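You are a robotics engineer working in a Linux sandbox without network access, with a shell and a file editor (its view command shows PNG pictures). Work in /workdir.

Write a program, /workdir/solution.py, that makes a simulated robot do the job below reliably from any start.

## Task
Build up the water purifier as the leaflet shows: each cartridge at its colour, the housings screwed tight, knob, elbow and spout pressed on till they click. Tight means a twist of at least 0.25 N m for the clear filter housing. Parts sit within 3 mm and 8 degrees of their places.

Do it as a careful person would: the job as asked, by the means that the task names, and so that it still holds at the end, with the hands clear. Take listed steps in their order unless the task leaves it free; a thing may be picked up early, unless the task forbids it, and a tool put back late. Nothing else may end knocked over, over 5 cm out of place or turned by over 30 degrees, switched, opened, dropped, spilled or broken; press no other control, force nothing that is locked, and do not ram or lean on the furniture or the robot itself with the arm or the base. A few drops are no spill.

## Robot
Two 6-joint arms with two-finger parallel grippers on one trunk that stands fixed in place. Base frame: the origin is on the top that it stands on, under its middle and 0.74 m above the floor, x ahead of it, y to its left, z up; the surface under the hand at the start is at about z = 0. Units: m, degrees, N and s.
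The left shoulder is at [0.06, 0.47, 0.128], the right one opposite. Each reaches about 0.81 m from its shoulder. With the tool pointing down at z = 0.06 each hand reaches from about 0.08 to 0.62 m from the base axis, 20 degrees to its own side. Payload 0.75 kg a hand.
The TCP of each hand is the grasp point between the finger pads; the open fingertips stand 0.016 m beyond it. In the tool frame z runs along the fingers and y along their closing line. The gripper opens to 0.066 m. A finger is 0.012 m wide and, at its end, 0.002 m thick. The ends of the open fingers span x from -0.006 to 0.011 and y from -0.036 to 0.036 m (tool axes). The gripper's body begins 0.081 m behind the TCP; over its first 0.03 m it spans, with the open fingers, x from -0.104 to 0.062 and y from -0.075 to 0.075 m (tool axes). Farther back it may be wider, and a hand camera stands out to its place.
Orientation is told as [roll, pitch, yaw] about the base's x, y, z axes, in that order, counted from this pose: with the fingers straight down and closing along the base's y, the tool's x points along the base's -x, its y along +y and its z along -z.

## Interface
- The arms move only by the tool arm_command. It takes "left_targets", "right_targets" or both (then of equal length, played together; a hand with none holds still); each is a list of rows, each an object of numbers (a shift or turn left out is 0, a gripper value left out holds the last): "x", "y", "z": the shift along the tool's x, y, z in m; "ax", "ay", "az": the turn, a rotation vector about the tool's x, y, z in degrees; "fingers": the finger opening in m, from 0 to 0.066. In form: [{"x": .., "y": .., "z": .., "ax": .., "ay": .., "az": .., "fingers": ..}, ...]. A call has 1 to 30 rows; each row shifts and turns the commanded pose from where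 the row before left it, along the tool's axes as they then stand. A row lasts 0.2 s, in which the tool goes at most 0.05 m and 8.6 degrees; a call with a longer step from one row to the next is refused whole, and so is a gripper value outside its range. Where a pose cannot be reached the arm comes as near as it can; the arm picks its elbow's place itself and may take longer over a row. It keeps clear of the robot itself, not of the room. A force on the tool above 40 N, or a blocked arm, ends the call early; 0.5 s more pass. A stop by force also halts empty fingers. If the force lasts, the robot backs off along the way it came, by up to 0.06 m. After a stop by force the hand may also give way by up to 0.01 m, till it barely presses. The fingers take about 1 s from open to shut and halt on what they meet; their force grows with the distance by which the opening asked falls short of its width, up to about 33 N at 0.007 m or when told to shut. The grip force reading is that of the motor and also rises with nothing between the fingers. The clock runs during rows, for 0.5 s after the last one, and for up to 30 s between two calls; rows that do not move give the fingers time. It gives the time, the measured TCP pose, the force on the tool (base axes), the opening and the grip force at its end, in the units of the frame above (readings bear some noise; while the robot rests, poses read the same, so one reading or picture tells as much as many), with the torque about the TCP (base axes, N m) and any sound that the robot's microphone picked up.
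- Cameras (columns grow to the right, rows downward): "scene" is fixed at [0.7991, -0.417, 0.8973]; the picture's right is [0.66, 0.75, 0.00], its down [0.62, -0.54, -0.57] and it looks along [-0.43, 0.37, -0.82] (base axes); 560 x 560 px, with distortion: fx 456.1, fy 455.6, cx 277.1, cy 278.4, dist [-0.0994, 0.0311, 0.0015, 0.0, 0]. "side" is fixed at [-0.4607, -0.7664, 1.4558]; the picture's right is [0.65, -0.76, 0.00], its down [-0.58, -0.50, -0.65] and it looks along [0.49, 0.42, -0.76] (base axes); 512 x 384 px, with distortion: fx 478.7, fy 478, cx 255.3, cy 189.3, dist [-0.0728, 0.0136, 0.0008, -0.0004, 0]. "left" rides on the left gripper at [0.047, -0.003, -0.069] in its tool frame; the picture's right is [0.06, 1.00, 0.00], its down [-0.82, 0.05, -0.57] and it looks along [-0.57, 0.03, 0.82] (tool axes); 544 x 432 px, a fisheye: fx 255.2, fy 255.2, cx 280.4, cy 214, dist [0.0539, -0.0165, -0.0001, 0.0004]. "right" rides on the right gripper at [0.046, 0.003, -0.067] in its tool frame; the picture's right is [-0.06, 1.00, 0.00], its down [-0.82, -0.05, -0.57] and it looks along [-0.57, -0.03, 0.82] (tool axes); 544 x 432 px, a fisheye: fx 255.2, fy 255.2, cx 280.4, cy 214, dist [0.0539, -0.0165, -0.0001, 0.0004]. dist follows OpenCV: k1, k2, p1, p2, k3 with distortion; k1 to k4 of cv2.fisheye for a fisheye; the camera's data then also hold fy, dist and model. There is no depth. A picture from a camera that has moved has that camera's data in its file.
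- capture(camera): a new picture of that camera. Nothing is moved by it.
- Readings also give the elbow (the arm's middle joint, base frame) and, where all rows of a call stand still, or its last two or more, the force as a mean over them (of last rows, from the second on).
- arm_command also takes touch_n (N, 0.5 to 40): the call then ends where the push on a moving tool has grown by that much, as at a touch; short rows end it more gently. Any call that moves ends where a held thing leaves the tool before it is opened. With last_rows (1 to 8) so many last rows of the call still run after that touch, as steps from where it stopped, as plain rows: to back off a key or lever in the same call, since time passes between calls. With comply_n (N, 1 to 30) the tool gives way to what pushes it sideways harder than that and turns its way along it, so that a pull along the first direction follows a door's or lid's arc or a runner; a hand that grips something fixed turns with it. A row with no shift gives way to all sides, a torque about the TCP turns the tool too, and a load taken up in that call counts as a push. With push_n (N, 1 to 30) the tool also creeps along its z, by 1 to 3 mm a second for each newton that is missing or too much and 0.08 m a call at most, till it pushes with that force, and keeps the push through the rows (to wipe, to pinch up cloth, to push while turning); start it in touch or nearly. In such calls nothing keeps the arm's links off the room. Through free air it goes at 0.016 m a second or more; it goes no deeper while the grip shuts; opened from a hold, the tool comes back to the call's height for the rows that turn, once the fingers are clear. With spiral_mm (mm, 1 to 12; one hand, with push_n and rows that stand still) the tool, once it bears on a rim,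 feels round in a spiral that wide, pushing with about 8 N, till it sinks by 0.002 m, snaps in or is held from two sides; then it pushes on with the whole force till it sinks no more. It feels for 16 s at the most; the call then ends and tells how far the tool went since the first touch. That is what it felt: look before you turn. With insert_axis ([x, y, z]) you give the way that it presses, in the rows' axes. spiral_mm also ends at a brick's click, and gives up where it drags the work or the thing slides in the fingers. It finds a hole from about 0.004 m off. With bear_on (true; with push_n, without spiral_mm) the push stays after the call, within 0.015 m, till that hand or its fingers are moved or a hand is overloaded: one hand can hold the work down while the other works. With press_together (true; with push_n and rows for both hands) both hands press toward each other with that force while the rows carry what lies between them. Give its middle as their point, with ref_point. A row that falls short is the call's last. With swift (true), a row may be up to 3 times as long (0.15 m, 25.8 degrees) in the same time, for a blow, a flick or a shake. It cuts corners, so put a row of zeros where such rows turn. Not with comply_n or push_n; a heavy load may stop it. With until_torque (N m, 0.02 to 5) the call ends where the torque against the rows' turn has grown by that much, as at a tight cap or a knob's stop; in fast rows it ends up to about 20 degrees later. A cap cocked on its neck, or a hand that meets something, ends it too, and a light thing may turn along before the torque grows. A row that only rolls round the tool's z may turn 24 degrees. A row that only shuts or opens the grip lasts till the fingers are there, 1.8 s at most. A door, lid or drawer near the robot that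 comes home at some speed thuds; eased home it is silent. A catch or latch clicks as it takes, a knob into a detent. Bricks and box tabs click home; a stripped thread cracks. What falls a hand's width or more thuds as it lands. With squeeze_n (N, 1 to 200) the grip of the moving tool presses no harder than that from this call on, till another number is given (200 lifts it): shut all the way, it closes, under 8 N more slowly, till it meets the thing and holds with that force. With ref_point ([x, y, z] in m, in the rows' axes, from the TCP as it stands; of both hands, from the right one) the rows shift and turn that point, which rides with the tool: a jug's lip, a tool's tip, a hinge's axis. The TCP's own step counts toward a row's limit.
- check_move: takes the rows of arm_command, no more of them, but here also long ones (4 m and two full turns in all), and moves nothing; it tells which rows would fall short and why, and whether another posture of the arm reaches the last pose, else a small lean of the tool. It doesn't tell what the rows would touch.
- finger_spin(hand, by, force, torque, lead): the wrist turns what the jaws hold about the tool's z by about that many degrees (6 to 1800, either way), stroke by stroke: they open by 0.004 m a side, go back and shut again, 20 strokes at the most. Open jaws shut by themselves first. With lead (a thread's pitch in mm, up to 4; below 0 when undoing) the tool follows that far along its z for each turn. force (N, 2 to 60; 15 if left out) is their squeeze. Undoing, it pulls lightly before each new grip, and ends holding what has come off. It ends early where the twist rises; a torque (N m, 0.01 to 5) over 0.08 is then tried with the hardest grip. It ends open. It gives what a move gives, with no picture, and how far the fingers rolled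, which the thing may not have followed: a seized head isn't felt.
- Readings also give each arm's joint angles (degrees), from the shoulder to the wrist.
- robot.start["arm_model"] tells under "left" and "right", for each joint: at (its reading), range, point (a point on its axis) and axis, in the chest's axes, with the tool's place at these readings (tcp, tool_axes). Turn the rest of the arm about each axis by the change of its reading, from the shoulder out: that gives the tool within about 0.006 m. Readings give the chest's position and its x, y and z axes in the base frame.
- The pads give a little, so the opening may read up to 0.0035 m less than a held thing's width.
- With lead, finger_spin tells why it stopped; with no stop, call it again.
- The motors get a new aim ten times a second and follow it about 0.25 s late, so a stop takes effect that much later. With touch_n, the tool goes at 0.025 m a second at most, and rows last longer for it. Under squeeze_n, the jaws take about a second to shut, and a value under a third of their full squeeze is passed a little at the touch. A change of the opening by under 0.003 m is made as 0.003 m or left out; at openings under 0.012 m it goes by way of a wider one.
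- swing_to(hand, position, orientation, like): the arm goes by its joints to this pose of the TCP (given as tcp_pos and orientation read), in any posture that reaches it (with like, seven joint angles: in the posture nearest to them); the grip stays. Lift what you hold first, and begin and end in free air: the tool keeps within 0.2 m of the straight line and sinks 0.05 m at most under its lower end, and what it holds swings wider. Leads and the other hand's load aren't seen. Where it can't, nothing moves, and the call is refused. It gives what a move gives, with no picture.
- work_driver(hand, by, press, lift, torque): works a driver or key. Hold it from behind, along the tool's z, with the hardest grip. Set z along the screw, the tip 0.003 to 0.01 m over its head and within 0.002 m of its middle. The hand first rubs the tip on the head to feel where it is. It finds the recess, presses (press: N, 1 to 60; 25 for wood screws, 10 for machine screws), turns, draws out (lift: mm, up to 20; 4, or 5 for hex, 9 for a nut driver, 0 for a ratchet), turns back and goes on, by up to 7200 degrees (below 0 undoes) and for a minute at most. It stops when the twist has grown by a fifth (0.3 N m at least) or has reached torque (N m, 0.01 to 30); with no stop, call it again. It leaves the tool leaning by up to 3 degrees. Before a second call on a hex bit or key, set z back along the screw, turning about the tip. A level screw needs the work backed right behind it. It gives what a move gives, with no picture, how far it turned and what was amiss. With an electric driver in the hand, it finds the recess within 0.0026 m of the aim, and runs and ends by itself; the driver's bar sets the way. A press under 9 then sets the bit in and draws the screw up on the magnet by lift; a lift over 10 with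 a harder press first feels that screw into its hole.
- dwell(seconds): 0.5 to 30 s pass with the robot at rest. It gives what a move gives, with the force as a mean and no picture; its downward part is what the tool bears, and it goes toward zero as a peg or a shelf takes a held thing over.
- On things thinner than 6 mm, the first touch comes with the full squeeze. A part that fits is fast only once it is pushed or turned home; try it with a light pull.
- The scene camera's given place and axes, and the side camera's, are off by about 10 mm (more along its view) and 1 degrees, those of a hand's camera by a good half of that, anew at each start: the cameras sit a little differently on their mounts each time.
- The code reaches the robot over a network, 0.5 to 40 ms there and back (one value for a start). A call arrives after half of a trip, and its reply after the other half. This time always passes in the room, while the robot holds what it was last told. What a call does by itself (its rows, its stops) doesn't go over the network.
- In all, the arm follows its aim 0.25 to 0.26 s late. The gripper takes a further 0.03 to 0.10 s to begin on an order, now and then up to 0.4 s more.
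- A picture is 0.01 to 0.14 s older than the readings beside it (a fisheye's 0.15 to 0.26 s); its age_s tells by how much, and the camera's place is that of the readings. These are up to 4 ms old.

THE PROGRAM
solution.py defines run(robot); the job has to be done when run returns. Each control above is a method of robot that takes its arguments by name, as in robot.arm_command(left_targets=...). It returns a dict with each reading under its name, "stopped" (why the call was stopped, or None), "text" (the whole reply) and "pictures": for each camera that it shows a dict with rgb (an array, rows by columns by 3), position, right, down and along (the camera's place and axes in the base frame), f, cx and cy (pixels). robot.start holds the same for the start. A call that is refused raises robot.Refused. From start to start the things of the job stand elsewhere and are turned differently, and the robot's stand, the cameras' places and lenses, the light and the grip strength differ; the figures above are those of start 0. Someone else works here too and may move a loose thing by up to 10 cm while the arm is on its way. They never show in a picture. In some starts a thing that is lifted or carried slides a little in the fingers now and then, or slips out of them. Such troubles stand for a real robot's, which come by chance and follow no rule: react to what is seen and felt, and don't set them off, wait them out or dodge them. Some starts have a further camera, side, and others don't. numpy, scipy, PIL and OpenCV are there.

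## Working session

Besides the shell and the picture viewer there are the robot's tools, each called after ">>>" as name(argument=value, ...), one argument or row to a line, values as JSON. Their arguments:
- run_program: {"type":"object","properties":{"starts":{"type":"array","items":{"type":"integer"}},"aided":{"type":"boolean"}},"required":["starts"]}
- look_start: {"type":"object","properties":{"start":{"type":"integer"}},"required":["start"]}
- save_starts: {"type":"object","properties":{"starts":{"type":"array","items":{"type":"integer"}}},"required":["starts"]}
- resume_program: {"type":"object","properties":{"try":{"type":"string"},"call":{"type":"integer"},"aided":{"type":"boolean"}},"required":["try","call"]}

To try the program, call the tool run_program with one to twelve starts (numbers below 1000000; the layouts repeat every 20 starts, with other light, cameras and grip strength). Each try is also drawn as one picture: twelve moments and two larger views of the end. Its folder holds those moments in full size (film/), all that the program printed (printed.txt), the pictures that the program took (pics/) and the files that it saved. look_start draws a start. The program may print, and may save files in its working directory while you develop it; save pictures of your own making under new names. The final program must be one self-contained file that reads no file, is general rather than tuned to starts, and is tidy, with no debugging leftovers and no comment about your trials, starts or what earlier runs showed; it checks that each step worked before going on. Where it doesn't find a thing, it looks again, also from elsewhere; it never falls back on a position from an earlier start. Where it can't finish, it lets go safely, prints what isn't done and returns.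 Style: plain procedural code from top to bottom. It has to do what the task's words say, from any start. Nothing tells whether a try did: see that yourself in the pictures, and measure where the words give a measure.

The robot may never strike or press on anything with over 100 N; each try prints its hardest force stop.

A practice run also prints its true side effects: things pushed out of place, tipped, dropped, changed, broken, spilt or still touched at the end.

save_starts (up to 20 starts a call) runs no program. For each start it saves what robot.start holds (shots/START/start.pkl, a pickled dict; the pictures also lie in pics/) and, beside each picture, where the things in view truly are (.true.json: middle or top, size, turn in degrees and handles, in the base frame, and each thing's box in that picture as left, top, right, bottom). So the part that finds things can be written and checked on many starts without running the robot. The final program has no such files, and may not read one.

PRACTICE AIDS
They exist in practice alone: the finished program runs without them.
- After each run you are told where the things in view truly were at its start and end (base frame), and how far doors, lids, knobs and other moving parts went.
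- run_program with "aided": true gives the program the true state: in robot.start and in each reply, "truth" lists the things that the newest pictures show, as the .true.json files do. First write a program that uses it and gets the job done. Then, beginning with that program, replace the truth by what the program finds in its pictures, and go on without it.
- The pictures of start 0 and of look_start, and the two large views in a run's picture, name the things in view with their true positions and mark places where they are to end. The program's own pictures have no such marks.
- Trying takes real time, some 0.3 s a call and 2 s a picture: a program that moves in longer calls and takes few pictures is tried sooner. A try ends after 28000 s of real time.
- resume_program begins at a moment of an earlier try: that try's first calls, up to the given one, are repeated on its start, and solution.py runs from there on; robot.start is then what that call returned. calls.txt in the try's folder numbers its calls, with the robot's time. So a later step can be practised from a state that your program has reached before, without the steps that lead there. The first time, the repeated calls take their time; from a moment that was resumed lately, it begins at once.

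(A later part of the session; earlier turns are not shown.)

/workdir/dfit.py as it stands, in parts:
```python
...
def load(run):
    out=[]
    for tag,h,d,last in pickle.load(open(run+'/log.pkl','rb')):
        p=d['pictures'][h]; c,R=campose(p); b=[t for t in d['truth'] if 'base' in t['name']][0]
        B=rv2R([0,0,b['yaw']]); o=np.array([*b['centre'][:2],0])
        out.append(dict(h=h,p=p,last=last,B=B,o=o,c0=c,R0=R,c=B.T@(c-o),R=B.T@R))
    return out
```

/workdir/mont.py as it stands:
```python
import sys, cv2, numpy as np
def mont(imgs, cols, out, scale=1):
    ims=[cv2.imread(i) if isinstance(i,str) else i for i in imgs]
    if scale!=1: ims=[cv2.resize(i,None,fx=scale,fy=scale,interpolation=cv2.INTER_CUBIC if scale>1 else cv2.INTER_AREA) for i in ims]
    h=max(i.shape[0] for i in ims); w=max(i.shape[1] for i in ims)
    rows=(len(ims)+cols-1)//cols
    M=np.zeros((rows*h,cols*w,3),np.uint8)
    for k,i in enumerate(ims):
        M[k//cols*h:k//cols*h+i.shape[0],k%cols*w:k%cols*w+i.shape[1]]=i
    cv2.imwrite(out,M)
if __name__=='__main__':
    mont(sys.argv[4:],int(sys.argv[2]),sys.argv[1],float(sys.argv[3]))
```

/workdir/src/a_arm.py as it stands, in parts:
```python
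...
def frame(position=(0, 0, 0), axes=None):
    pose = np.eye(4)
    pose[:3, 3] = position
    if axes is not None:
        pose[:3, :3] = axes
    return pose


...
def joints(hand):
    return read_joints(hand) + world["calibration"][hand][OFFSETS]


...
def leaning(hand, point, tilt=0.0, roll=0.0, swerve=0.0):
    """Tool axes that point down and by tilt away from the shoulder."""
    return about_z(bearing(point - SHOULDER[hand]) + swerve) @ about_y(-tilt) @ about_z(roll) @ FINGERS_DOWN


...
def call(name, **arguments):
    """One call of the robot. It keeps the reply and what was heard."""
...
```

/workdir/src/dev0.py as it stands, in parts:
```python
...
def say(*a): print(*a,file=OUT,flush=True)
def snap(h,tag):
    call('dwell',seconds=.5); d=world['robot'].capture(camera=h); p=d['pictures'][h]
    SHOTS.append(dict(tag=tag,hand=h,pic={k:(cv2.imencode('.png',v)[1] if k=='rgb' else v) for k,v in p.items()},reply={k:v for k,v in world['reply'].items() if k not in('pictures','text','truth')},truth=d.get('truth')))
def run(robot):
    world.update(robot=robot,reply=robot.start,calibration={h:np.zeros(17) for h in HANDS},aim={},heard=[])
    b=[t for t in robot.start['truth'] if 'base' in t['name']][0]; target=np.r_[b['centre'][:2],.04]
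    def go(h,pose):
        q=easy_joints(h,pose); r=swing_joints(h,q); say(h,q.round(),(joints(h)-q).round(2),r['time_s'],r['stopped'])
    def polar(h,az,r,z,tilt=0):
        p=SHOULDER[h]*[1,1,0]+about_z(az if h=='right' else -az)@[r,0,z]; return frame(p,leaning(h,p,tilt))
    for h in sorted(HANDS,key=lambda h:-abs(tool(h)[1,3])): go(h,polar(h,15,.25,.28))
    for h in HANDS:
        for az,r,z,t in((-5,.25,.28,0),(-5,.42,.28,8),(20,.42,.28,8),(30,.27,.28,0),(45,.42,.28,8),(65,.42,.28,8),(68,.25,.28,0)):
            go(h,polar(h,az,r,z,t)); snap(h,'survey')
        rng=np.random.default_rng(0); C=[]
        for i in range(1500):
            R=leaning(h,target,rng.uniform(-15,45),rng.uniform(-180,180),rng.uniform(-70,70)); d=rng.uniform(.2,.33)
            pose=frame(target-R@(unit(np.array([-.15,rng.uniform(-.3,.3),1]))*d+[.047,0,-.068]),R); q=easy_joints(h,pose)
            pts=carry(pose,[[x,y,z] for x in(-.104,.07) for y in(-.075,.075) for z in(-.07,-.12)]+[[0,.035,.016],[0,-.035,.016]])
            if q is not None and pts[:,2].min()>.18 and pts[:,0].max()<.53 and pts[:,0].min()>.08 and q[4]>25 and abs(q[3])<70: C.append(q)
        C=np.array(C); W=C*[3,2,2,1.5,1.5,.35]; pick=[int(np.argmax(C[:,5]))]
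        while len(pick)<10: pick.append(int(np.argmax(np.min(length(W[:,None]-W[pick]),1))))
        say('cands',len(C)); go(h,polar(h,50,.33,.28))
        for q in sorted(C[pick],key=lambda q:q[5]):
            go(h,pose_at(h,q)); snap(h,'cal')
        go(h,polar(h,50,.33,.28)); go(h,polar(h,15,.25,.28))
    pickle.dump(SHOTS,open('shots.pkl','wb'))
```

View /workdir/v/a.png

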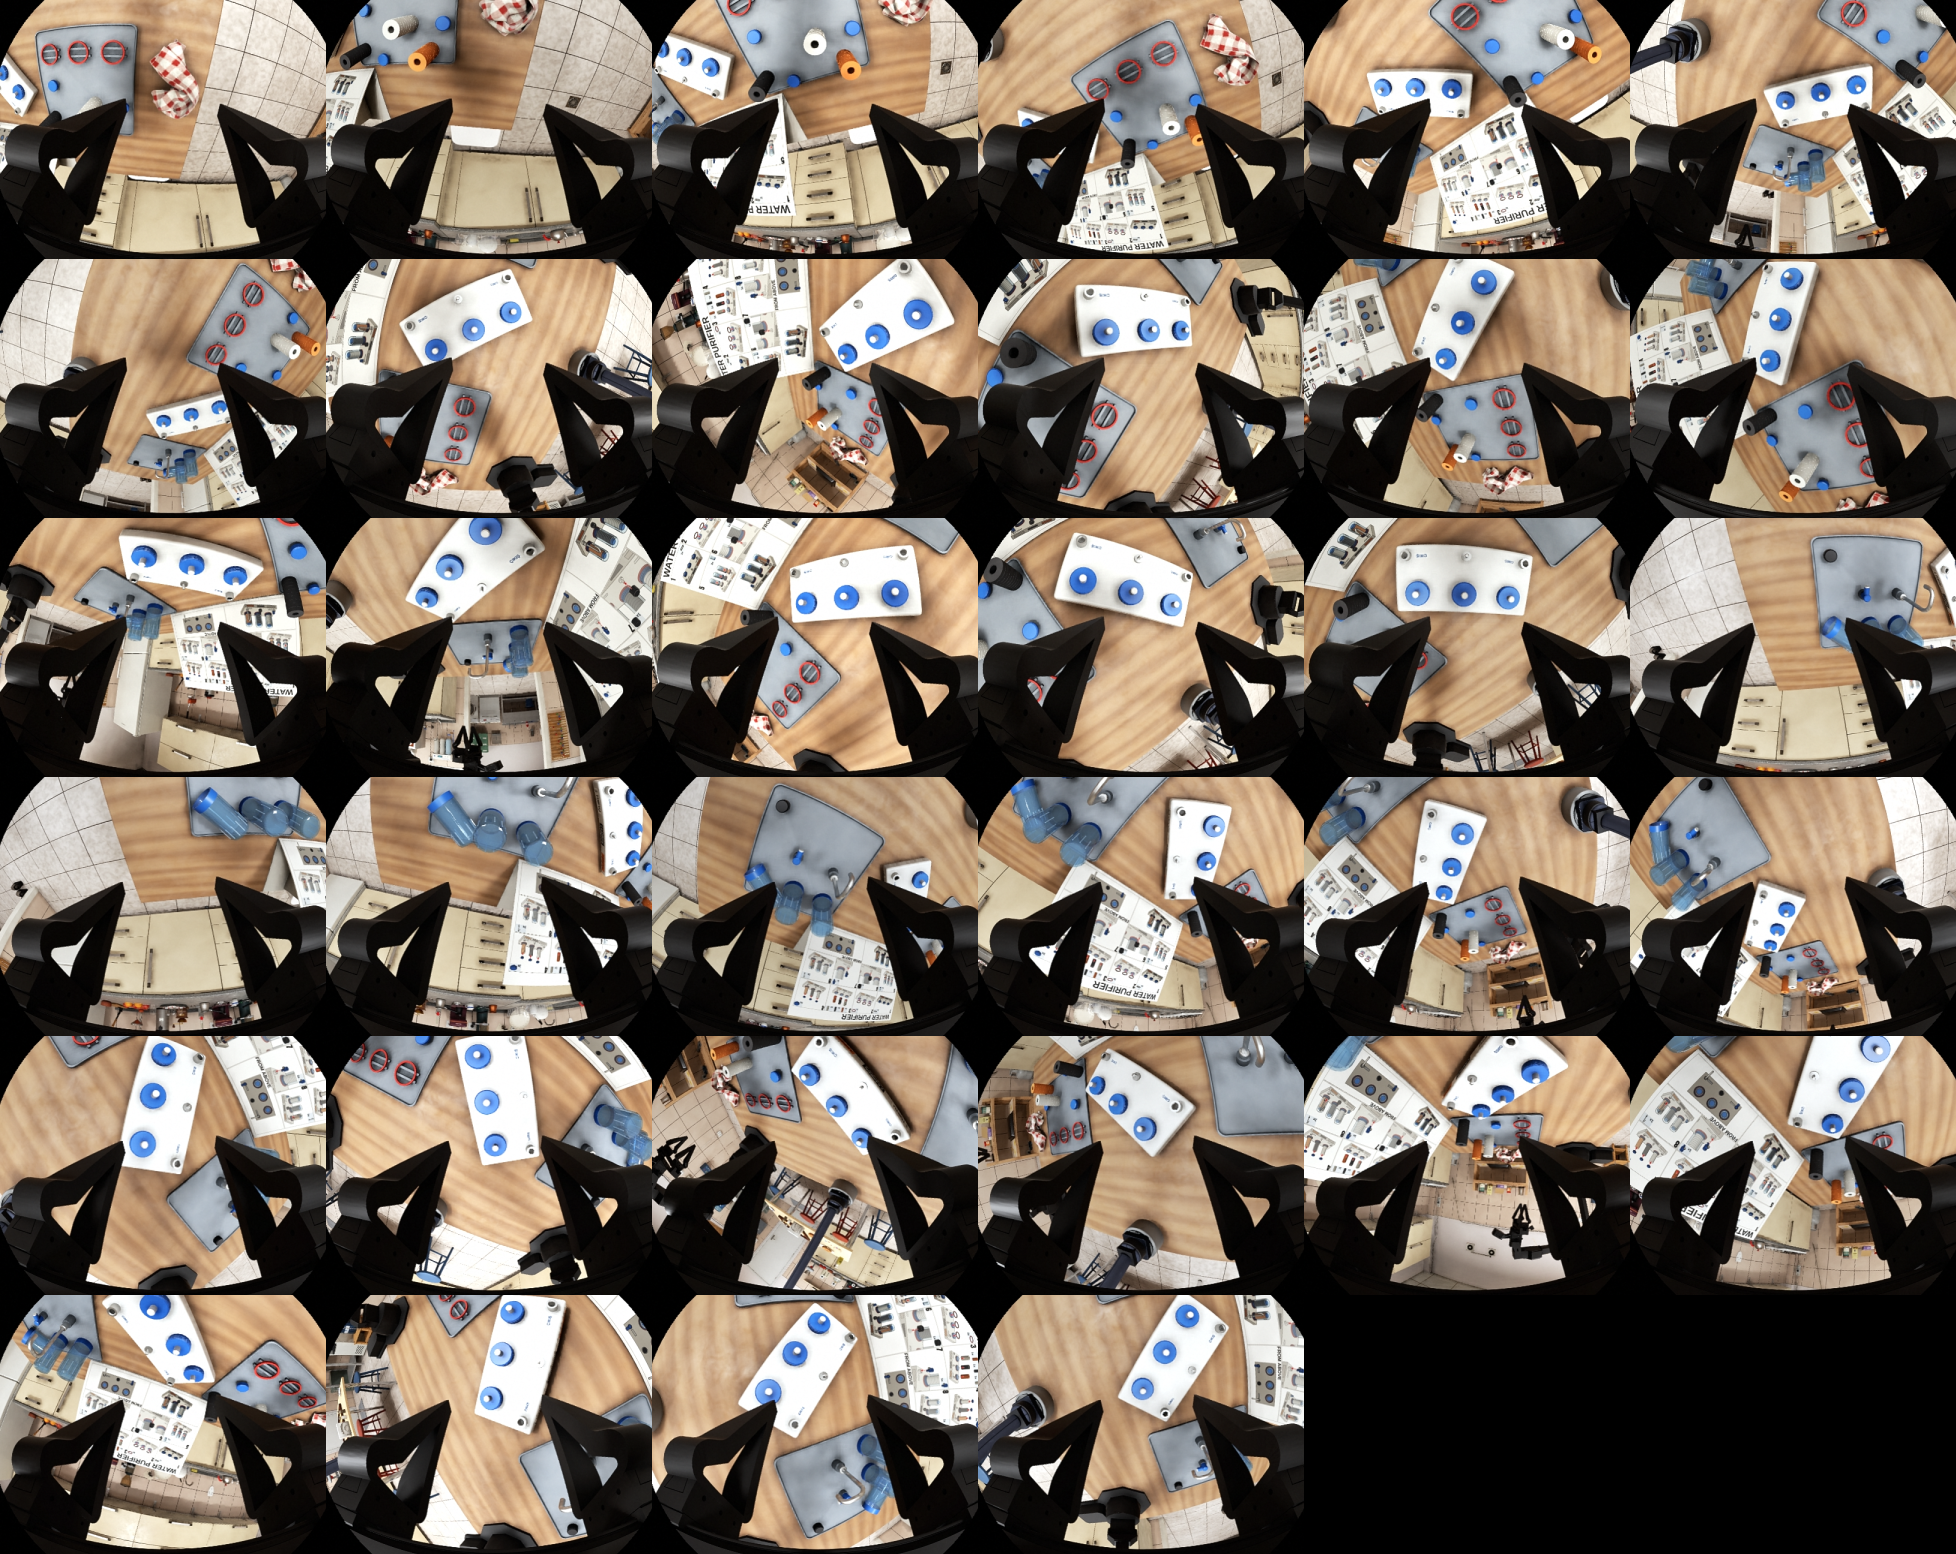

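```bash
cd /workdir; python3 - <<'E'
s=open('src/dev0.py').read()
s=s.replace("((-5,.25,.28,0),(-5,.42,.28,8),(20,.42,.28,8),(30,.27,.28,0),(45,.42,.28,8),(65,.42,.28,8),(68,.25,.28,0))","((-5,.24,.28,0),(-3,.38,.28,-5),(20,.41,.28,-5),(20,.30,.28,0),(45,.26,.28,0),(42,.42,.28,-3),(62,.43,.28,0),(78,.32,.28,0))")
s=s.replace("; say(h,q.round(),(joints(h)-q).round(2),r['time_s'],r['stopped'])","\n        if r['stopped']: say(h,q.round(),r['stopped'])")
s=s.replace("    pickle.dump(SHOTS","""    if b['yaw']==-91 and b['centre'][0]>.43:
        p=np.array([.26,.03,.22]); R=leaning('right',p,40); e=np.array([.26,.03,.25])
        go('right',frame(e-R@(np.array([-.4,0,.92])*.24+[.047,0,-.068]),R))
        for g in(.066,.02):
            call('arm_command',left_targets=[{'fingers':g}])
            for roll in(-135,-45,45,135):
                go('left',frame(p,leaning('left',p,0,roll))); snap('right','gripper')
            snap('left','self')
    pickle.dump(SHOTS""")
open('src/dev0.py','w').write(s)
E
cat src/a_arm.py src/dev0.py > solution.py
```

```text
(no output)
```

>>> run_program(
  starts=[40,45,46,47,48,49,51,54,55,56,58,59],
  aided=true,
)

```text
start 40: the program ran to its end; ended at 144 s after 147 calls; force stops 0; side effects: none; picture: runs/021_start40/film.png
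truly, at the start (base frame, m): purifier base middle [0.442, 0.027, 0.029], turned -91.0 degrees; red sealing ring middle [0.33, 0.438, 0.013], turned -102.0 degrees; white filter cartridge middle [0.466, 0.298, 0.047], turned 169.0 degrees; blue cartridge stopper middle [0.529, 0.3, 0.013], turned -139.0 degrees; red sealing ring middle [0.312, 0.352, 0.013], turned -102.0 degrees; black filter cartridge middle [0.434, 0.216, 0.047], turned -133.0 degrees; blue cartridge stopper middle [0.549, 0.474, 0.009], turned 156.0 degrees; red sealing ring middle [0.294, 0.266, 0.013], turned -102.0 degrees; orange filter cartridge middle [0.496, 0.403, 0.047], turned -102.0 degrees; blue cartridge stopper middle [0.377, 0.248, 0.013], turned -102.0 degrees; clear filter housing middle [0.48, -0.187, 0.061], turned -90.0 degrees; clear filter housing middle [0.512, -0.266, 0.032], turned -75.0 degrees; clear filter housing middle [0.511, -0.383, 0.061], turned -70.0 degrees; blue inlet elbow middle [0.412, -0.279, 0.012], turned -77.0 degrees; black flow knob middle [0.281, -0.342, 0.014], turned 25.0 degrees; swan neck spout middle [0.359, -0.205, 0.076], turned -90.0 degrees
truly, at the end (base frame, m): purifier base middle [0.442, 0.027, 0.029], turned -91.0 degrees; red sealing ring middle [0.33, 0.438, 0.013], turned -102.0 degrees; white filter cartridge middle [0.466, 0.298, 0.047], turned 169.0 degrees; blue cartridge stopper middle [0.529, 0.3, 0.013], turned -139.0 degrees; red sealing ring middle [0.312, 0.352, 0.013], turned -102.0 degrees; black filter cartridge middle [0.434, 0.216, 0.047], turned -133.0 degrees; blue cartridge stopper middle [0.549, 0.474, 0.009], turned 156.0 degrees; red sealing ring middle [0.294, 0.266, 0.013], turned -102.0 degrees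; orange filter cartridge middle [0.496, 0.403, 0.047], turned -102.0 degrees; blue cartridge stopper middle [0.377, 0.248, 0.013], turned -102.0 degrees; clear filter housing middle [0.48, -0.187, 0.061], turned -90.0 degrees; clear filter housing middle [0.512, -0.266, 0.032], turned -75.0 degrees; clear filter housing middle [0.511, -0.383, 0.061], turned -70.0 degrees; blue inlet elbow middle [0.412, -0.279, 0.012], turned -77.0 degrees; black flow knob middle [0.281, -0.342, 0.014], turned 25.0 degrees; swan neck spout middle [0.359, -0.205, 0.076], turned -90.0 degrees

start 45: the program ran to its end; ended at 112 s after 116 calls; force stops 0; side effects: none; picture: runs/021_start45/film.png
truly, at the start (base frame, m): purifier base middle [0.381, -0.048, 0.029], turned 2.0 degrees; red sealing ring middle [0.31, 0.323, 0.013], turned -90.0 degrees; white filter cartridge middle [0.51, 0.21, 0.047], turned 162.0 degrees; blue cartridge stopper middle [0.559, 0.298, 0.01], turned -157.0 degrees; red sealing ring middle [0.31, 0.235, 0.013], turned -90.0 degrees; black filter cartridge middle [0.48, 0.147, 0.047], turned -90.0 degrees; blue cartridge stopper middle [0.418, 0.22, 0.013], turned 102.0 degrees; red sealing ring middle [0.31, 0.147, 0.013], turned -90.0 degrees; orange filter cartridge middle [0.48, 0.323, 0.047], turned -90.0 degrees; blue cartridge stopper middle [0.472, 0.088, 0.009], turned 159.0 degrees; clear filter housing middle [0.448, -0.286, 0.032], turned -44.0 degrees; clear filter housing middle [0.51, -0.448, 0.032], turned 78.0 degrees; clear filter housing middle [0.522, -0.583, 0.028], turned 143.0 degrees; blue inlet elbow middle [0.377, -0.371, 0.012], turned 1.0 degrees; black flow knob middle [0.303, -0.546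, 0.01], turned 126.0 degrees; swan neck spout middle [0.359, -0.305, 0.076], turned -90.0 degrees
truly, at the end (base frame, m): purifier base middle [0.381, -0.048, 0.029], turned 2.0 degrees; red sealing ring middle [0.31, 0.323, 0.013], turned -90.0 degrees; white filter cartridge middle [0.51, 0.21, 0.047], turned 162.0 degrees; blue cartridge stopper middle [0.559, 0.298, 0.01], turned -157.0 degrees; red sealing ring middle [0.31, 0.235, 0.013], turned -90.0 degrees; black filter cartridge middle [0.48, 0.147, 0.047], turned -90.0 degrees; blue cartridge stopper middle [0.418, 0.22, 0.013], turned 102.0 degrees; red sealing ring middle [0.31, 0.147, 0.013], turned -90.0 degrees; orange filter cartridge middle [0.48, 0.323, 0.047], turned -90.0 degrees; blue cartridge stopper middle [0.472, 0.088, 0.009], turned 159.0 degrees; clear filter housing middle [0.448, -0.286, 0.032], turned -44.0 degrees; clear filter housing middle [0.51, -0.448, 0.032], turned 78.0 degrees; clear filter housing middle [0.522, -0.583, 0.028], turned 143.0 degrees; blue inlet elbow middle [0.377, -0.371, 0.012], turned 1.0 degrees; black flow knob middle [0.303, -0.546, 0.01], turned 126.0 degrees; swan neck spout middle [0.359, -0.305, 0.076], turned -90.0 degrees

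start 46: the program ran to its end; ended at 111 s after 116 calls; force stops 0; side effects: none; picture: runs/021_start46/film.png
truly, at the start (base frame, m): purifier base middle [0.339, 0.031, 0.029], turned -95.0 degrees; red sealing ring middle [0.26, 0.423, 0.013], turned -90.0 degrees; white filter cartridge middle [0.409, 0.321, 0.047], turned -92.0 degrees; blue cartridge stopper middle [0.358, 0.435, 0.013], turned -2.0 degrees; red sealing ring middle [0.26, 0.335, 0.013], turned -90.0 degrees; black filter cartridge middle [0.453, 0.241, 0.047], turned -173.0 degrees; blue cartridge stopper middle [0.34, 0.356, 0.013], turned 11.0 degrees; red sealing ring middle [0.26, 0.247, 0.013], turned -90.0 degrees; orange filter cartridge middle [0.427, 0.399, 0.047], turned -48.0 degrees; blue cartridge stopper middle [0.462, 0.089, 0.009], turned 4.0 degrees; clear filter housing middle [0.43, -0.187, 0.061], turned -90.0 degrees; clear filter housing middle [0.444, -0.313, 0.032], turned -119.0 degrees; clear filter housing middle [0.334, -0.482, 0.028], turned -8.0 degrees; blue inlet elbow middle [0.368, -0.315, 0.012], turned -35.0 degrees; black flow knob middle [0.298, -0.365, 0.014], turned 134.0 degrees; swan neck spout middle [0.309, -0.205, 0.076], turned -90.0 degrees
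truly, at the end (base frame, m): purifier base middle [0.339, 0.031, 0.029], turned -95.0 degrees; red sealing ring middle [0.26, 0.423, 0.013], turned -90.0 degrees; white filter cartridge middle [0.409, 0.321, 0.047], turned -92.0 degrees; blue cartridge stopper middle [0.358, 0.435, 0.013], turned -2.0 degrees; red sealing ring middle [0.26, 0.335, 0.013], turned -90.0 degrees; black filter cartridge middle [0.453, 0.241, 0.047], turned -173.0 degrees; blue cartridge stopper middle [0.34, 0.356, 0.013], turned 11.0 degrees; red sealing ring middle [0.26, 0.247, 0.013], turned -90.0 degrees; orange filter cartridge middle [0.427, 0.399, 0.047], turned -48.0 degrees; blue cartridge stopper middle [0.462, 0.089, 0.009], turned 4.0 degrees; clear filter housing middle [0.43, -0.187, 0.061], turned -90.0 degrees; clear filter housing middle [0.444, -0.313, 0.032], turned -119.0 degrees; clear filter housing middle [0.334, -0.482, 0.028], turned -8.0 degrees; blue inlet elbow middle [0.368, -0.315, 0.012], turned -35.0 degrees; black flow knob middle [0.298, -0.365, 0.014], turned 134.0 degrees; swan neck spout middle [0.309, -0.205, 0.076], turned -90.0 degrees

start 47: the program ran to its end; ended at 108 s after 116 calls; force stops 0; side effects: none; picture: runs/021_start47/film.png
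truly, at the start (base frame, m): purifier base middle [0.305, -0.07, 0.029], turned 170.0 degrees; red sealing ring middle [0.26, 0.323, 0.013], turned -90.0 degrees; white filter cartridge middle [0.401, 0.249, 0.047], turned -157.0 degrees; blue cartridge stopper middle [0.337, 0.194, 0.013], turned 167.0 degrees; red sealing ring middle [0.26, 0.235, 0.013], turned -90.0 degrees; black filter cartridge middle [0.43, 0.147, 0.047], turned -90.0 degrees; blue cartridge stopper middle [0.328, 0.262, 0.013], turned 52.0 degrees; red sealing ring middle [0.26, 0.147, 0.013], turned -90.0 degrees; orange filter cartridge middle [0.464, 0.348, 0.047], turned -36.0 degrees; blue cartridge stopper middle [0.345, 0.147, 0.013], turned -90.0 degrees; clear filter housing middle [0.43, -0.287, 0.061], turned -90.0 degrees; clear filter housing middle [0.4, -0.37, 0.032], turned -26.0 degrees; clear filter housing middle [0.399, -0.451, 0.032], turned -177.0 degrees; blue inlet elbow middle [0.323, -0.4, 0.022], turned -90.0 degrees; black flow knob middle [0.296, -0.549, 0.01], turned 71.0 degrees; swan neck spout middle [0.309, -0.305, 0.076], turned -90.0 degrees
truly, at the end (base frame, m): purifier base middle [0.305, -0.07, 0.029], turned 170.0 degrees; red sealing ring middle [0.26, 0.323, 0.013], turned -90.0 degrees; white filter cartridge middle [0.401, 0.249, 0.047], turned -157.0 degrees; blue cartridge stopper middle [0.337, 0.194, 0.013], turned 167.0 degrees; red sealing ring middle [0.26, 0.235, 0.013], turned -90.0 degrees; black filter cartridge middle [0.43, 0.147, 0.047], turned -90.0 degrees; blue cartridge stopper middle [0.328, 0.262, 0.013], turned 52.0 degrees; red sealing ring middle [0.26, 0.147, 0.013], turned -90.0 degrees; orange filter cartridge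 middle [0.464, 0.348, 0.047], turned -36.0 degrees; blue cartridge stopper middle [0.345, 0.147, 0.013], turned -90.0 degrees; clear filter housing middle [0.43, -0.287, 0.061], turned -90.0 degrees; clear filter housing middle [0.4, -0.37, 0.032], turned -26.0 degrees; clear filter housing middle [0.399, -0.451, 0.032], turned -177.0 degrees; blue inlet elbow middle [0.323, -0.4, 0.022], turned -90.0 degrees; black flow knob middle [0.296, -0.549, 0.01], turned 71.0 degrees; swan neck spout middle [0.309, -0.305, 0.076], turned -90.0 degrees

start 48: the program ran to its end; ended at 111 s after 116 calls; force stops 0; side effects: none; picture: runs/021_start48/film.png
truly, at the start (base frame, m): purifier base middle [0.362, 0.081, 0.029], turned 23.0 degrees; red sealing ring middle [0.31, 0.473, 0.013], turned -90.0 degrees; white filter cartridge middle [0.517, 0.368, 0.047], turned 11.0 degrees; blue cartridge stopper middle [0.531, 0.46, 0.013], turned -4.0 degrees; red sealing ring middle [0.31, 0.385, 0.013], turned -90.0 degrees; black filter cartridge middle [0.501, 0.297, 0.047], turned -29.0 degrees; blue cartridge stopper middle [0.388, 0.401, 0.013], turned -146.0 degrees; red sealing ring middle [0.31, 0.297, 0.013], turned -90.0 degrees; orange filter cartridge middle [0.48, 0.473, 0.047], turned -90.0 degrees; blue cartridge stopper middle [0.395, 0.297, 0.013], turned -90.0 degrees; clear filter housing middle [0.46, -0.121, 0.061], turned -78.0 degrees; clear filter housing middle [0.491, -0.251, 0.032], turned 117.0 degrees; clear filter housing middle [0.428, -0.432, 0.028], turned 161.0 degrees; blue inlet elbow middle [0.374, -0.212, 0.012], turned 169.0 degrees; black flow knob middle [0.335, -0.398, 0.01], turned 89.0 degrees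; swan neck spout middle [0.346, -0.164, 0.076], turned -78.0 degrees
truly, at the end (base frame, m): purifier base middle [0.362, 0.081, 0.029], turned 23.0 degrees; red sealing ring middle [0.31, 0.473, 0.013], turned -90.0 degrees; white filter cartridge middle [0.517, 0.368, 0.047], turned 11.0 degrees; blue cartridge stopper middle [0.531, 0.46, 0.013], turned -4.0 degrees; red sealing ring middle [0.31, 0.385, 0.013], turned -90.0 degrees; black filter cartridge middle [0.501, 0.297, 0.047], turned -29.0 degrees; blue cartridge stopper middle [0.388, 0.401, 0.013], turned -146.0 degrees; red sealing ring middle [0.31, 0.297, 0.013], turned -90.0 degrees; orange filter cartridge middle [0.48, 0.473, 0.047], turned -90.0 degrees; blue cartridge stopper middle [0.395, 0.297, 0.013], turned -90.0 degrees; clear filter housing middle [0.46, -0.121, 0.061], turned -78.0 degrees; clear filter housing middle [0.491, -0.251, 0.032], turned 117.0 degrees; clear filter housing middle [0.428, -0.432, 0.028], turned 161.0 degrees; blue inlet elbow middle [0.374, -0.212, 0.012], turned 169.0 degrees; black flow knob middle [0.335, -0.398, 0.01], turned 89.0 degrees; swan neck spout middle [0.346, -0.164, 0.076], turned -78.0 degrees

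start 49: the program ran to its end; ended at 111 s after 116 calls; force stops 0; side effects: none; picture: runs/021_start49/film.png
truly, at the start (base frame, m): purifier base middle [0.383, -0.012, 0.029], turned -44.0 degrees; red sealing ring middle [0.31, 0.373, 0.013], turned -90.0 degrees; white filter cartridge middle [0.468, 0.264, 0.047], turned -93.0 degrees; blue cartridge stopper middle [0.513, 0.434, 0.009], turned -122.0 degrees; red sealing ring middle [0.31, 0.285, 0.013], turned -90.0 degrees; black filter cartridge middle [0.5, 0.184, 0.047], turned -67.0 degrees; blue cartridge stopper middle [0.401, 0.35, 0.013], turned 91.0 degrees; red sealing ring middle [0.31, 0.197, 0.013], turned -90.0 degrees; orange filter cartridge middle [0.477, 0.341, 0.047], turned -150.0 degrees; blue cartridge stopper middle [0.436, 0.195, 0.013], turned -137.0 degrees; clear filter housing middle [0.48, -0.237, 0.061], turned -90.0 degrees; clear filter housing middle [0.484, -0.326, 0.032], turned -172.0 degrees; clear filter housing middle [0.503, -0.404, 0.061], turned 85.0 degrees; blue inlet elbow middle [0.414, -0.299, 0.012], turned -41.0 degrees; black flow knob middle [0.348, -0.346, 0.014], turned 15.0 degrees; swan neck spout middle [0.359, -0.255, 0.076], turned -90.0 degrees
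truly, at the end (base frame, m): purifier base middle [0.383, -0.012, 0.029], turned -44.0 degrees; red sealing ring middle [0.31, 0.373, 0.013], turned -90.0 degrees; white filter cartridge middle [0.468, 0.264, 0.047], turned -93.0 degrees; blue cartridge stopper middle [0.513, 0.434, 0.009], turned -122.0 degrees; red sealing ring middle [0.31, 0.285, 0.013], turned -90.0 degrees; black filter cartridge middle [0.5, 0.184, 0.047], turned -67.0 degrees; blue cartridge stopper middle [0.401, 0.35, 0.013], turned 91.0 degrees; red sealing ring middle [0.31, 0.197, 0.013], turned -90.0 degrees; orange filter cartridge middle [0.477, 0.341, 0.047], turned -150.0 degrees; blue cartridge stopper middle [0.436, 0.195, 0.013], turned -137.0 degrees; clear filter housing middle [0.48, -0.237, 0.061], turned -90.0 degrees; clear filter housing middle [0.484, -0.326, 0.032], turned -172.0 degrees; clear filter housing middle [0.503, -0.404, 0.061], turned 85.0 degrees; blue inlet elbow middle [0.414, -0.299, 0.012], turned -41.0 degrees; black flow knob middle [0.348, -0.346, 0.014], turned 15.0 degrees; swan neck spout middle [0.359, -0.255, 0.076], turned -90.0 degrees

start 51: the program ran to its end; ended at 110 s after 116 calls; force stops 0; side effects: none; picture: runs/021_start51/film.png
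truly, at the start (base frame, m): purifier base middle [0.334, 0.031, 0.029], turned 58.0 degrees; red sealing ring middle [0.26, 0.423, 0.013], turned -90.0 degrees; white filter cartridge middle [0.402, 0.336, 0.047], turned 125.0 degrees; blue cartridge stopper middle [0.411, 0.419, 0.013], turned 112.0 degrees; red sealing ring middle [0.26, 0.335, 0.013], turned -90.0 degrees; black filter cartridge middle [0.441, 0.228, 0.047], turned 44.0 degrees; blue cartridge stopper middle [0.34, 0.303, 0.013], turned 106.0 degrees; red sealing ring middle [0.26, 0.247, 0.013], turned -90.0 degrees; orange filter cartridge middle [0.467, 0.425, 0.047], turned -180.0 degrees; blue cartridge stopper middle [0.379, 0.224, 0.013], turned 91.0 degrees; clear filter housing middle [0.38, -0.197, 0.032], turned -139.0 degrees; clear filter housing middle [0.43, -0.275, 0.061], turned -90.0 degrees; clear filter housing middle [0.378, -0.348, 0.032], turned 161.0 degrees; blue inlet elbow middle [0.356, -0.267, 0.012], turned -89.0 degrees; black flow knob middle [0.247, -0.292, 0.014], turned -174.0 degrees; swan neck spout middle [0.309, -0.205, 0.076], turned -90.0 degrees
truly, at the end (base frame, m): purifier base middle [0.334, 0.031, 0.029], turned 58.0 degrees; red sealing ring middle [0.26, 0.423, 0.013], turned -90.0 degrees; white filter cartridge middle [0.402, 0.336, 0.047], turned 125.0 degrees; blue cartridge stopper middle [0.411, 0.419, 0.013], turned 112.0 degrees; red sealing ring middle [0.26, 0.335, 0.013], turned -90.0 degrees; black filter cartridge middle [0.441, 0.228, 0.047], turned 44.0 degrees; blue cartridge stopper middle [0.34, 0.303, 0.013], turned 106.0 degrees; red sealing ring middle [0.26, 0.247, 0.013], turned -90.0 degrees; orange filter cartridge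 middle [0.467, 0.425, 0.047], turned -180.0 degrees; blue cartridge stopper middle [0.379, 0.224, 0.013], turned 91.0 degrees; clear filter housing middle [0.38, -0.197, 0.032], turned -139.0 degrees; clear filter housing middle [0.43, -0.275, 0.061], turned -90.0 degrees; clear filter housing middle [0.378, -0.348, 0.032], turned 161.0 degrees; blue inlet elbow middle [0.356, -0.267, 0.012], turned -89.0 degrees; black flow knob middle [0.247, -0.292, 0.014], turned -174.0 degrees; swan neck spout middle [0.309, -0.205, 0.076], turned -90.0 degrees

start 54: the program ran to its end; ended at 110 s after 116 calls; force stops 0; side effects: none; picture: runs/021_start54/film.png
truly, at the start (base frame, m): purifier base middle [0.404, 0.072, 0.029], turned -88.0 degrees; red sealing ring middle [0.31, 0.473, 0.013], turned -90.0 degrees; white filter cartridge middle [0.521, 0.393, 0.047], turned -152.0 degrees; blue cartridge stopper middle [0.434, 0.329, 0.013], turned 49.0 degrees; red sealing ring middle [0.31, 0.385, 0.013], turned -90.0 degrees; black filter cartridge middle [0.457, 0.269, 0.047], turned 83.0 degrees; blue cartridge stopper middle [0.387, 0.44, 0.013], turned 71.0 degrees; red sealing ring middle [0.31, 0.297, 0.013], turned -90.0 degrees; orange filter cartridge middle [0.504, 0.48, 0.047], turned -121.0 degrees; blue cartridge stopper middle [0.514, 0.07, 0.009], turned -95.0 degrees; clear filter housing middle [0.48, -0.137, 0.061], turned -90.0 degrees; clear filter housing middle [0.457, -0.213, 0.032], turned -172.0 degrees; clear filter housing middle [0.48, -0.313, 0.061], turned -90.0 degrees; blue inlet elbow middle [0.386, -0.294, 0.012], turned 157.0 degrees; black flow knob middle [0.17, -0.384, 0.01], turned 55.0 degrees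; swan neck spout middle [0.359, -0.155, 0.076], turned -90.0 degrees
truly, at the end (base frame, m): purifier base middle [0.404, 0.072, 0.029], turned -88.0 degrees; red sealing ring middle [0.31, 0.473, 0.013], turned -90.0 degrees; white filter cartridge middle [0.521, 0.393, 0.047], turned -152.0 degrees; blue cartridge stopper middle [0.434, 0.329, 0.013], turned 49.0 degrees; red sealing ring middle [0.31, 0.385, 0.013], turned -90.0 degrees; black filter cartridge middle [0.457, 0.269, 0.047], turned 83.0 degrees; blue cartridge stopper middle [0.387, 0.44, 0.013], turned 71.0 degrees; red sealing ring middle [0.31, 0.297, 0.013], turned -90.0 degrees; orange filter cartridge middle [0.504, 0.48, 0.047], turned -121.0 degrees; blue cartridge stopper middle [0.514, 0.07, 0.009], turned -95.0 degrees; clear filter housing middle [0.48, -0.137, 0.061], turned -90.0 degrees; clear filter housing middle [0.457, -0.213, 0.032], turned -172.0 degrees; clear filter housing middle [0.48, -0.313, 0.061], turned -90.0 degrees; blue inlet elbow middle [0.386, -0.294, 0.012], turned 157.0 degrees; black flow knob middle [0.17, -0.384, 0.01], turned 55.0 degrees; swan neck spout middle [0.359, -0.155, 0.076], turned -90.0 degrees

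start 55: the program ran to its end; ended at 112 s after 116 calls; force stops 0; side effects: none; picture: runs/021_start55/film.png
truly, at the start (base frame, m): purifier base middle [0.32, 0.005, 0.029], turned -165.0 degrees; red sealing ring middle [0.26, 0.373, 0.013], turned -90.0 degrees; white filter cartridge middle [0.419, 0.259, 0.047], turned -96.0 degrees; blue cartridge stopper middle [0.374, 0.391, 0.013], turned 126.0 degrees; red sealing ring middle [0.26, 0.285, 0.013], turned -90.0 degrees; black filter cartridge middle [0.43, 0.197, 0.047], turned -90.0 degrees; blue cartridge stopper middle [0.36, 0.301, 0.013], turned -135.0 degrees; red sealing ring middle [0.26, 0.197, 0.013], turned -90.0 degrees; orange filter cartridge middle [0.433, 0.397, 0.047], turned 162.0 degrees; blue cartridge stopper middle [0.345, 0.197, 0.013], turned -90.0 degrees; clear filter housing middle [0.397, -0.236, 0.032], turned -29.0 degrees; clear filter housing middle [0.43, -0.325, 0.061], turned -90.0 degrees; clear filter housing middle [0.43, -0.413, 0.061], turned -90.0 degrees; blue inlet elbow middle [0.346, -0.303, 0.012], turned -149.0 degrees; black flow knob middle [0.295, -0.403, 0.014], turned 158.0 degrees; swan neck spout middle [0.309, -0.255, 0.076], turned -90.0 degrees
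truly, at the end (base frame, m): purifier base middle [0.32, 0.005, 0.029], turned -165.0 degrees; red sealing ring middle [0.26, 0.373, 0.013], turned -90.0 degrees; white filter cartridge middle [0.419, 0.259, 0.047], turned -96.0 degrees; blue cartridge stopper middle [0.374, 0.391, 0.013], turned 126.0 degrees; red sealing ring middle [0.26, 0.285, 0.013], turned -90.0 degrees; black filter cartridge middle [0.43, 0.197, 0.047], turned -90.0 degrees; blue cartridge stopper middle [0.36, 0.301, 0.013], turned -135.0 degrees; red sealing ring middle [0.26, 0.197, 0.013], turned -90.0 degrees; orange filter cartridge middle [0.433, 0.397, 0.047], turned 162.0 degrees; blue cartridge stopper middle [0.345, 0.197, 0.013], turned -90.0 degrees; clear filter housing middle [0.397, -0.236, 0.032], turned -29.0 degrees; clear filter housing middle [0.43, -0.325, 0.061], turned -90.0 degrees; clear filter housing middle [0.43, -0.413, 0.061], turned -90.0 degrees; blue inlet elbow middle [0.346, -0.303, 0.012], turned -149.0 degrees; black flow knob middle [0.295, -0.403, 0.014], turned 158.0 degrees; swan neck spout middle [0.309, -0.255, 0.076], turned -90.0 degrees

start 56: the program ran to its end; ended at 110 s after 116 calls; force stops 0; side effects: none; picture: runs/021_start56/film.png
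truly, at the start (base frame, m): purifier base middle [0.332, -0.089, 0.029], turned 157.0 degrees; red sealing ring middle [0.26, 0.323, 0.013], turned -90.0 degrees; white filter cartridge middle [0.445, 0.26, 0.047], turned 174.0 degrees; blue cartridge stopper middle [0.335, 0.359, 0.013], turned 29.0 degrees; red sealing ring middle [0.26, 0.235, 0.013], turned -90.0 degrees; black filter cartridge middle [0.451, 0.068, 0.043], turned -31.0 degrees; blue cartridge stopper middle [0.323, 0.237, 0.013], turned 166.0 degrees; red sealing ring middle [0.26, 0.147, 0.013], turned -90.0 degrees; orange filter cartridge middle [0.426, 0.337, 0.047], turned -176.0 degrees; blue cartridge stopper middle [0.342, 0.129, 0.013], turned 33.0 degrees; clear filter housing middle [0.405, -0.276, 0.061], turned -85.0 degrees; clear filter housing middle [0.412, -0.363, 0.061], turned -85.0 degrees; clear filter housing middle [0.406, -0.463, 0.032], turned -16.0 degrees; blue inlet elbow middle [0.34, -0.404, 0.012], turned 109.0 degrees; black flow knob middle [0.235, -0.441, 0.014], turned -69.0 degrees; swan neck spout middle [0.286, -0.304, 0.076], turned -85.0 degrees
truly, at the end (base frame, m): purifier base middle [0.332, -0.089, 0.029], turned 157.0 degrees; red sealing ring middle [0.26, 0.323, 0.013], turned -90.0 degrees; white filter cartridge middle [0.445, 0.26, 0.047], turned 174.0 degrees; blue cartridge stopper middle [0.335, 0.359, 0.013], turned 29.0 degrees; red sealing ring middle [0.26, 0.235, 0.013], turned -90.0 degrees; black filter cartridge middle [0.451, 0.068, 0.043], turned -31.0 degrees; blue cartridge stopper middle [0.323, 0.237, 0.013], turned 166.0 degrees; red sealing ring middle [0.26, 0.147, 0.013], turned -90.0 degrees; orange filter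 cartridge middle [0.426, 0.337, 0.047], turned -176.0 degrees; blue cartridge stopper middle [0.342, 0.129, 0.013], turned 33.0 degrees; clear filter housing middle [0.405, -0.276, 0.061], turned -85.0 degrees; clear filter housing middle [0.412, -0.363, 0.061], turned -85.0 degrees; clear filter housing middle [0.406, -0.463, 0.032], turned -16.0 degrees; blue inlet elbow middle [0.34, -0.404, 0.012], turned 109.0 degrees; black flow knob middle [0.235, -0.441, 0.014], turned -69.0 degrees; swan neck spout middle [0.286, -0.304, 0.076], turned -85.0 degrees

start 58: the program ran to its end; ended at 109 s after 116 calls; force stops 0; side effects: none; picture: runs/021_start58/film.png
truly, at the start (base frame, m): purifier base middle [0.337, 0.069, 0.029], turned 5.0 degrees; red sealing ring middle [0.26, 0.423, 0.013], turned -90.0 degrees; white filter cartridge middle [0.402, 0.351, 0.047], turned 28.0 degrees; blue cartridge stopper middle [0.374, 0.442, 0.013], turned -146.0 degrees; red sealing ring middle [0.26, 0.335, 0.013], turned -90.0 degrees; black filter cartridge middle [0.43, 0.247, 0.047], turned -90.0 degrees; blue cartridge stopper middle [0.336, 0.345, 0.013], turned 17.0 degrees; red sealing ring middle [0.26, 0.247, 0.013], turned -90.0 degrees; orange filter cartridge middle [0.461, 0.439, 0.047], turned 156.0 degrees; blue cartridge stopper middle [0.327, 0.236, 0.013], turned -36.0 degrees; clear filter housing middle [0.416, -0.166, 0.032], turned -6.0 degrees; clear filter housing middle [0.415, -0.274, 0.032], turned 8.0 degrees; clear filter housing middle [0.417, -0.364, 0.032], turned -3.0 degrees; blue inlet elbow middle [0.337, -0.263, 0.012], turned 96.0 degrees; black flow knob middle [0.277, -0.386, 0.014], turned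 66.0 degrees; swan neck spout middle [0.309, -0.205, 0.076], turned -90.0 degrees
truly, at the end (base frame, m): purifier base middle [0.337, 0.069, 0.029], turned 5.0 degrees; red sealing ring middle [0.26, 0.423, 0.013], turned -90.0 degrees; white filter cartridge middle [0.402, 0.351, 0.047], turned 28.0 degrees; blue cartridge stopper middle [0.374, 0.442, 0.013], turned -146.0 degrees; red sealing ring middle [0.26, 0.335, 0.013], turned -90.0 degrees; black filter cartridge middle [0.43, 0.247, 0.047], turned -90.0 degrees; blue cartridge stopper middle [0.336, 0.345, 0.013], turned 17.0 degrees; red sealing ring middle [0.26, 0.247, 0.013], turned -90.0 degrees; orange filter cartridge middle [0.461, 0.439, 0.047], turned 156.0 degrees; blue cartridge stopper middle [0.327, 0.236, 0.013], turned -36.0 degrees; clear filter housing middle [0.416, -0.166, 0.032], turned -6.0 degrees; clear filter housing middle [0.415, -0.274, 0.032], turned 8.0 degrees; clear filter housing middle [0.417, -0.364, 0.032], turned -3.0 degrees; blue inlet elbow middle [0.337, -0.263, 0.012], turned 96.0 degrees; black flow knob middle [0.277, -0.386, 0.014], turned 66.0 degrees; swan neck spout middle [0.309, -0.205, 0.076], turned -90.0 degrees

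start 59: the program ran to its end; ended at 109 s after 116 calls; force stops 0; side effects: none; picture: runs/021_start59/film.png
truly, at the start (base frame, m): purifier base middle [0.321, -0.088, 0.029], turned 169.0 degrees; red sealing ring middle [0.26, 0.323, 0.013], turned -90.0 degrees; white filter cartridge middle [0.462, 0.201, 0.047], turned -108.0 degrees; blue cartridge stopper middle [0.502, 0.366, 0.009], turned -67.0 degrees; red sealing ring middle [0.26, 0.235, 0.013], turned -90.0 degrees; black filter cartridge middle [0.408, 0.142, 0.047], turned -2.0 degrees; blue cartridge stopper middle [0.394, 0.198, 0.013], turned -147.0 degrees; red sealing ring middle [0.26, 0.147, 0.013], turned -90.0 degrees; orange filter cartridge middle [0.445, 0.325, 0.047], turned -99.0 degrees; blue cartridge stopper middle [0.353, 0.14, 0.013], turned -138.0 degrees; clear filter housing middle [0.386, -0.293, 0.032], turned -124.0 degrees; clear filter housing middle [0.43, -0.375, 0.061], turned -90.0 degrees; clear filter housing middle [0.414, -0.45, 0.032], turned -161.0 degrees; blue inlet elbow middle [0.328, -0.42, 0.012], turned 4.0 degrees; black flow knob middle [0.23, -0.462, 0.014], turned -54.0 degrees; swan neck spout middle [0.309, -0.305, 0.076], turned -90.0 degrees
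truly, at the end (base frame, m): purifier base middle [0.321, -0.088, 0.029], turned 169.0 degrees; red sealing ring middle [0.26, 0.323, 0.013], turned -90.0 degrees; white filter cartridge middle [0.462, 0.201, 0.047], turned -108.0 degrees; blue cartridge stopper middle [0.502, 0.366, 0.009], turned -67.0 degrees; red sealing ring middle [0.26, 0.235, 0.013], turned -90.0 degrees; black filter cartridge middle [0.408, 0.142, 0.047], turned -2.0 degrees; blue cartridge stopper middle [0.394, 0.198, 0.013], turned -147.0 degrees; red sealing ring middle [0.26, 0.147, 0.013], turned -90.0 degrees; orange filter cartridge middle [0.445, 0.325, 0.047], turned -99.0 degrees; blue cartridge stopper middle [0.353, 0.14, 0.013], turned -138.0 degrees; clear filter housing middle [0.386, -0.293, 0.032], turned -124.0 degrees; clear filter housing middle [0.43, -0.375, 0.061], turned -90.0 degrees; clear filter housing middle [0.414, -0.45, 0.032], turned -161.0 degrees; blue inlet elbow middle [0.328, -0.42, 0.012], turned 4.0 degrees; black flow knob middle [0.23, -0.462, 0.014], turned -54.0 degrees; swan neck spout middle [0.309, -0.305, 0.076], turned -90.0 degrees
```

```bash
cd /workdir; for d in runs/021*; do echo $d $(cat $d/out.txt | tr '\n' ' '); done
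```

```text
runs/021_start40 cands 238 cands 162
runs/021_start45 cands 215 cands 438
runs/021_start46 cands 479 cands 315
runs/021_start47 cands 240 cands 604
runs/021_start48 cands 574 cands 168
runs/021_start49 cands 290 cands 349
runs/021_start51 cands 487 cands 313
runs/021_start54 cands 436 cands 161
runs/021_start55 cands 424 cands 388
runs/021_start56 cands 183 cands 639
runs/021_start58 cands 594 cands 213
runs/021_start59 cands 191 cands 628
```

```bash
cd /workdir; python3 - <<'E'
import pickle,cv2,numpy as np
from mont import mont
S=pickle.load(open('runs/021_start40/shots.pkl','rb'))
ims=[cv2.imdecode(s['pic']['rgb'],1)[...,::-1] for s in S if s['tag'] in('gripper',)]
g=lambda i:((i/255.)**.55*255).astype(np.uint8)
mont([g(i[60:380,130:430]) for i in ims],4,'v/a.png',1.6)
E
```

```text
(no output)
```

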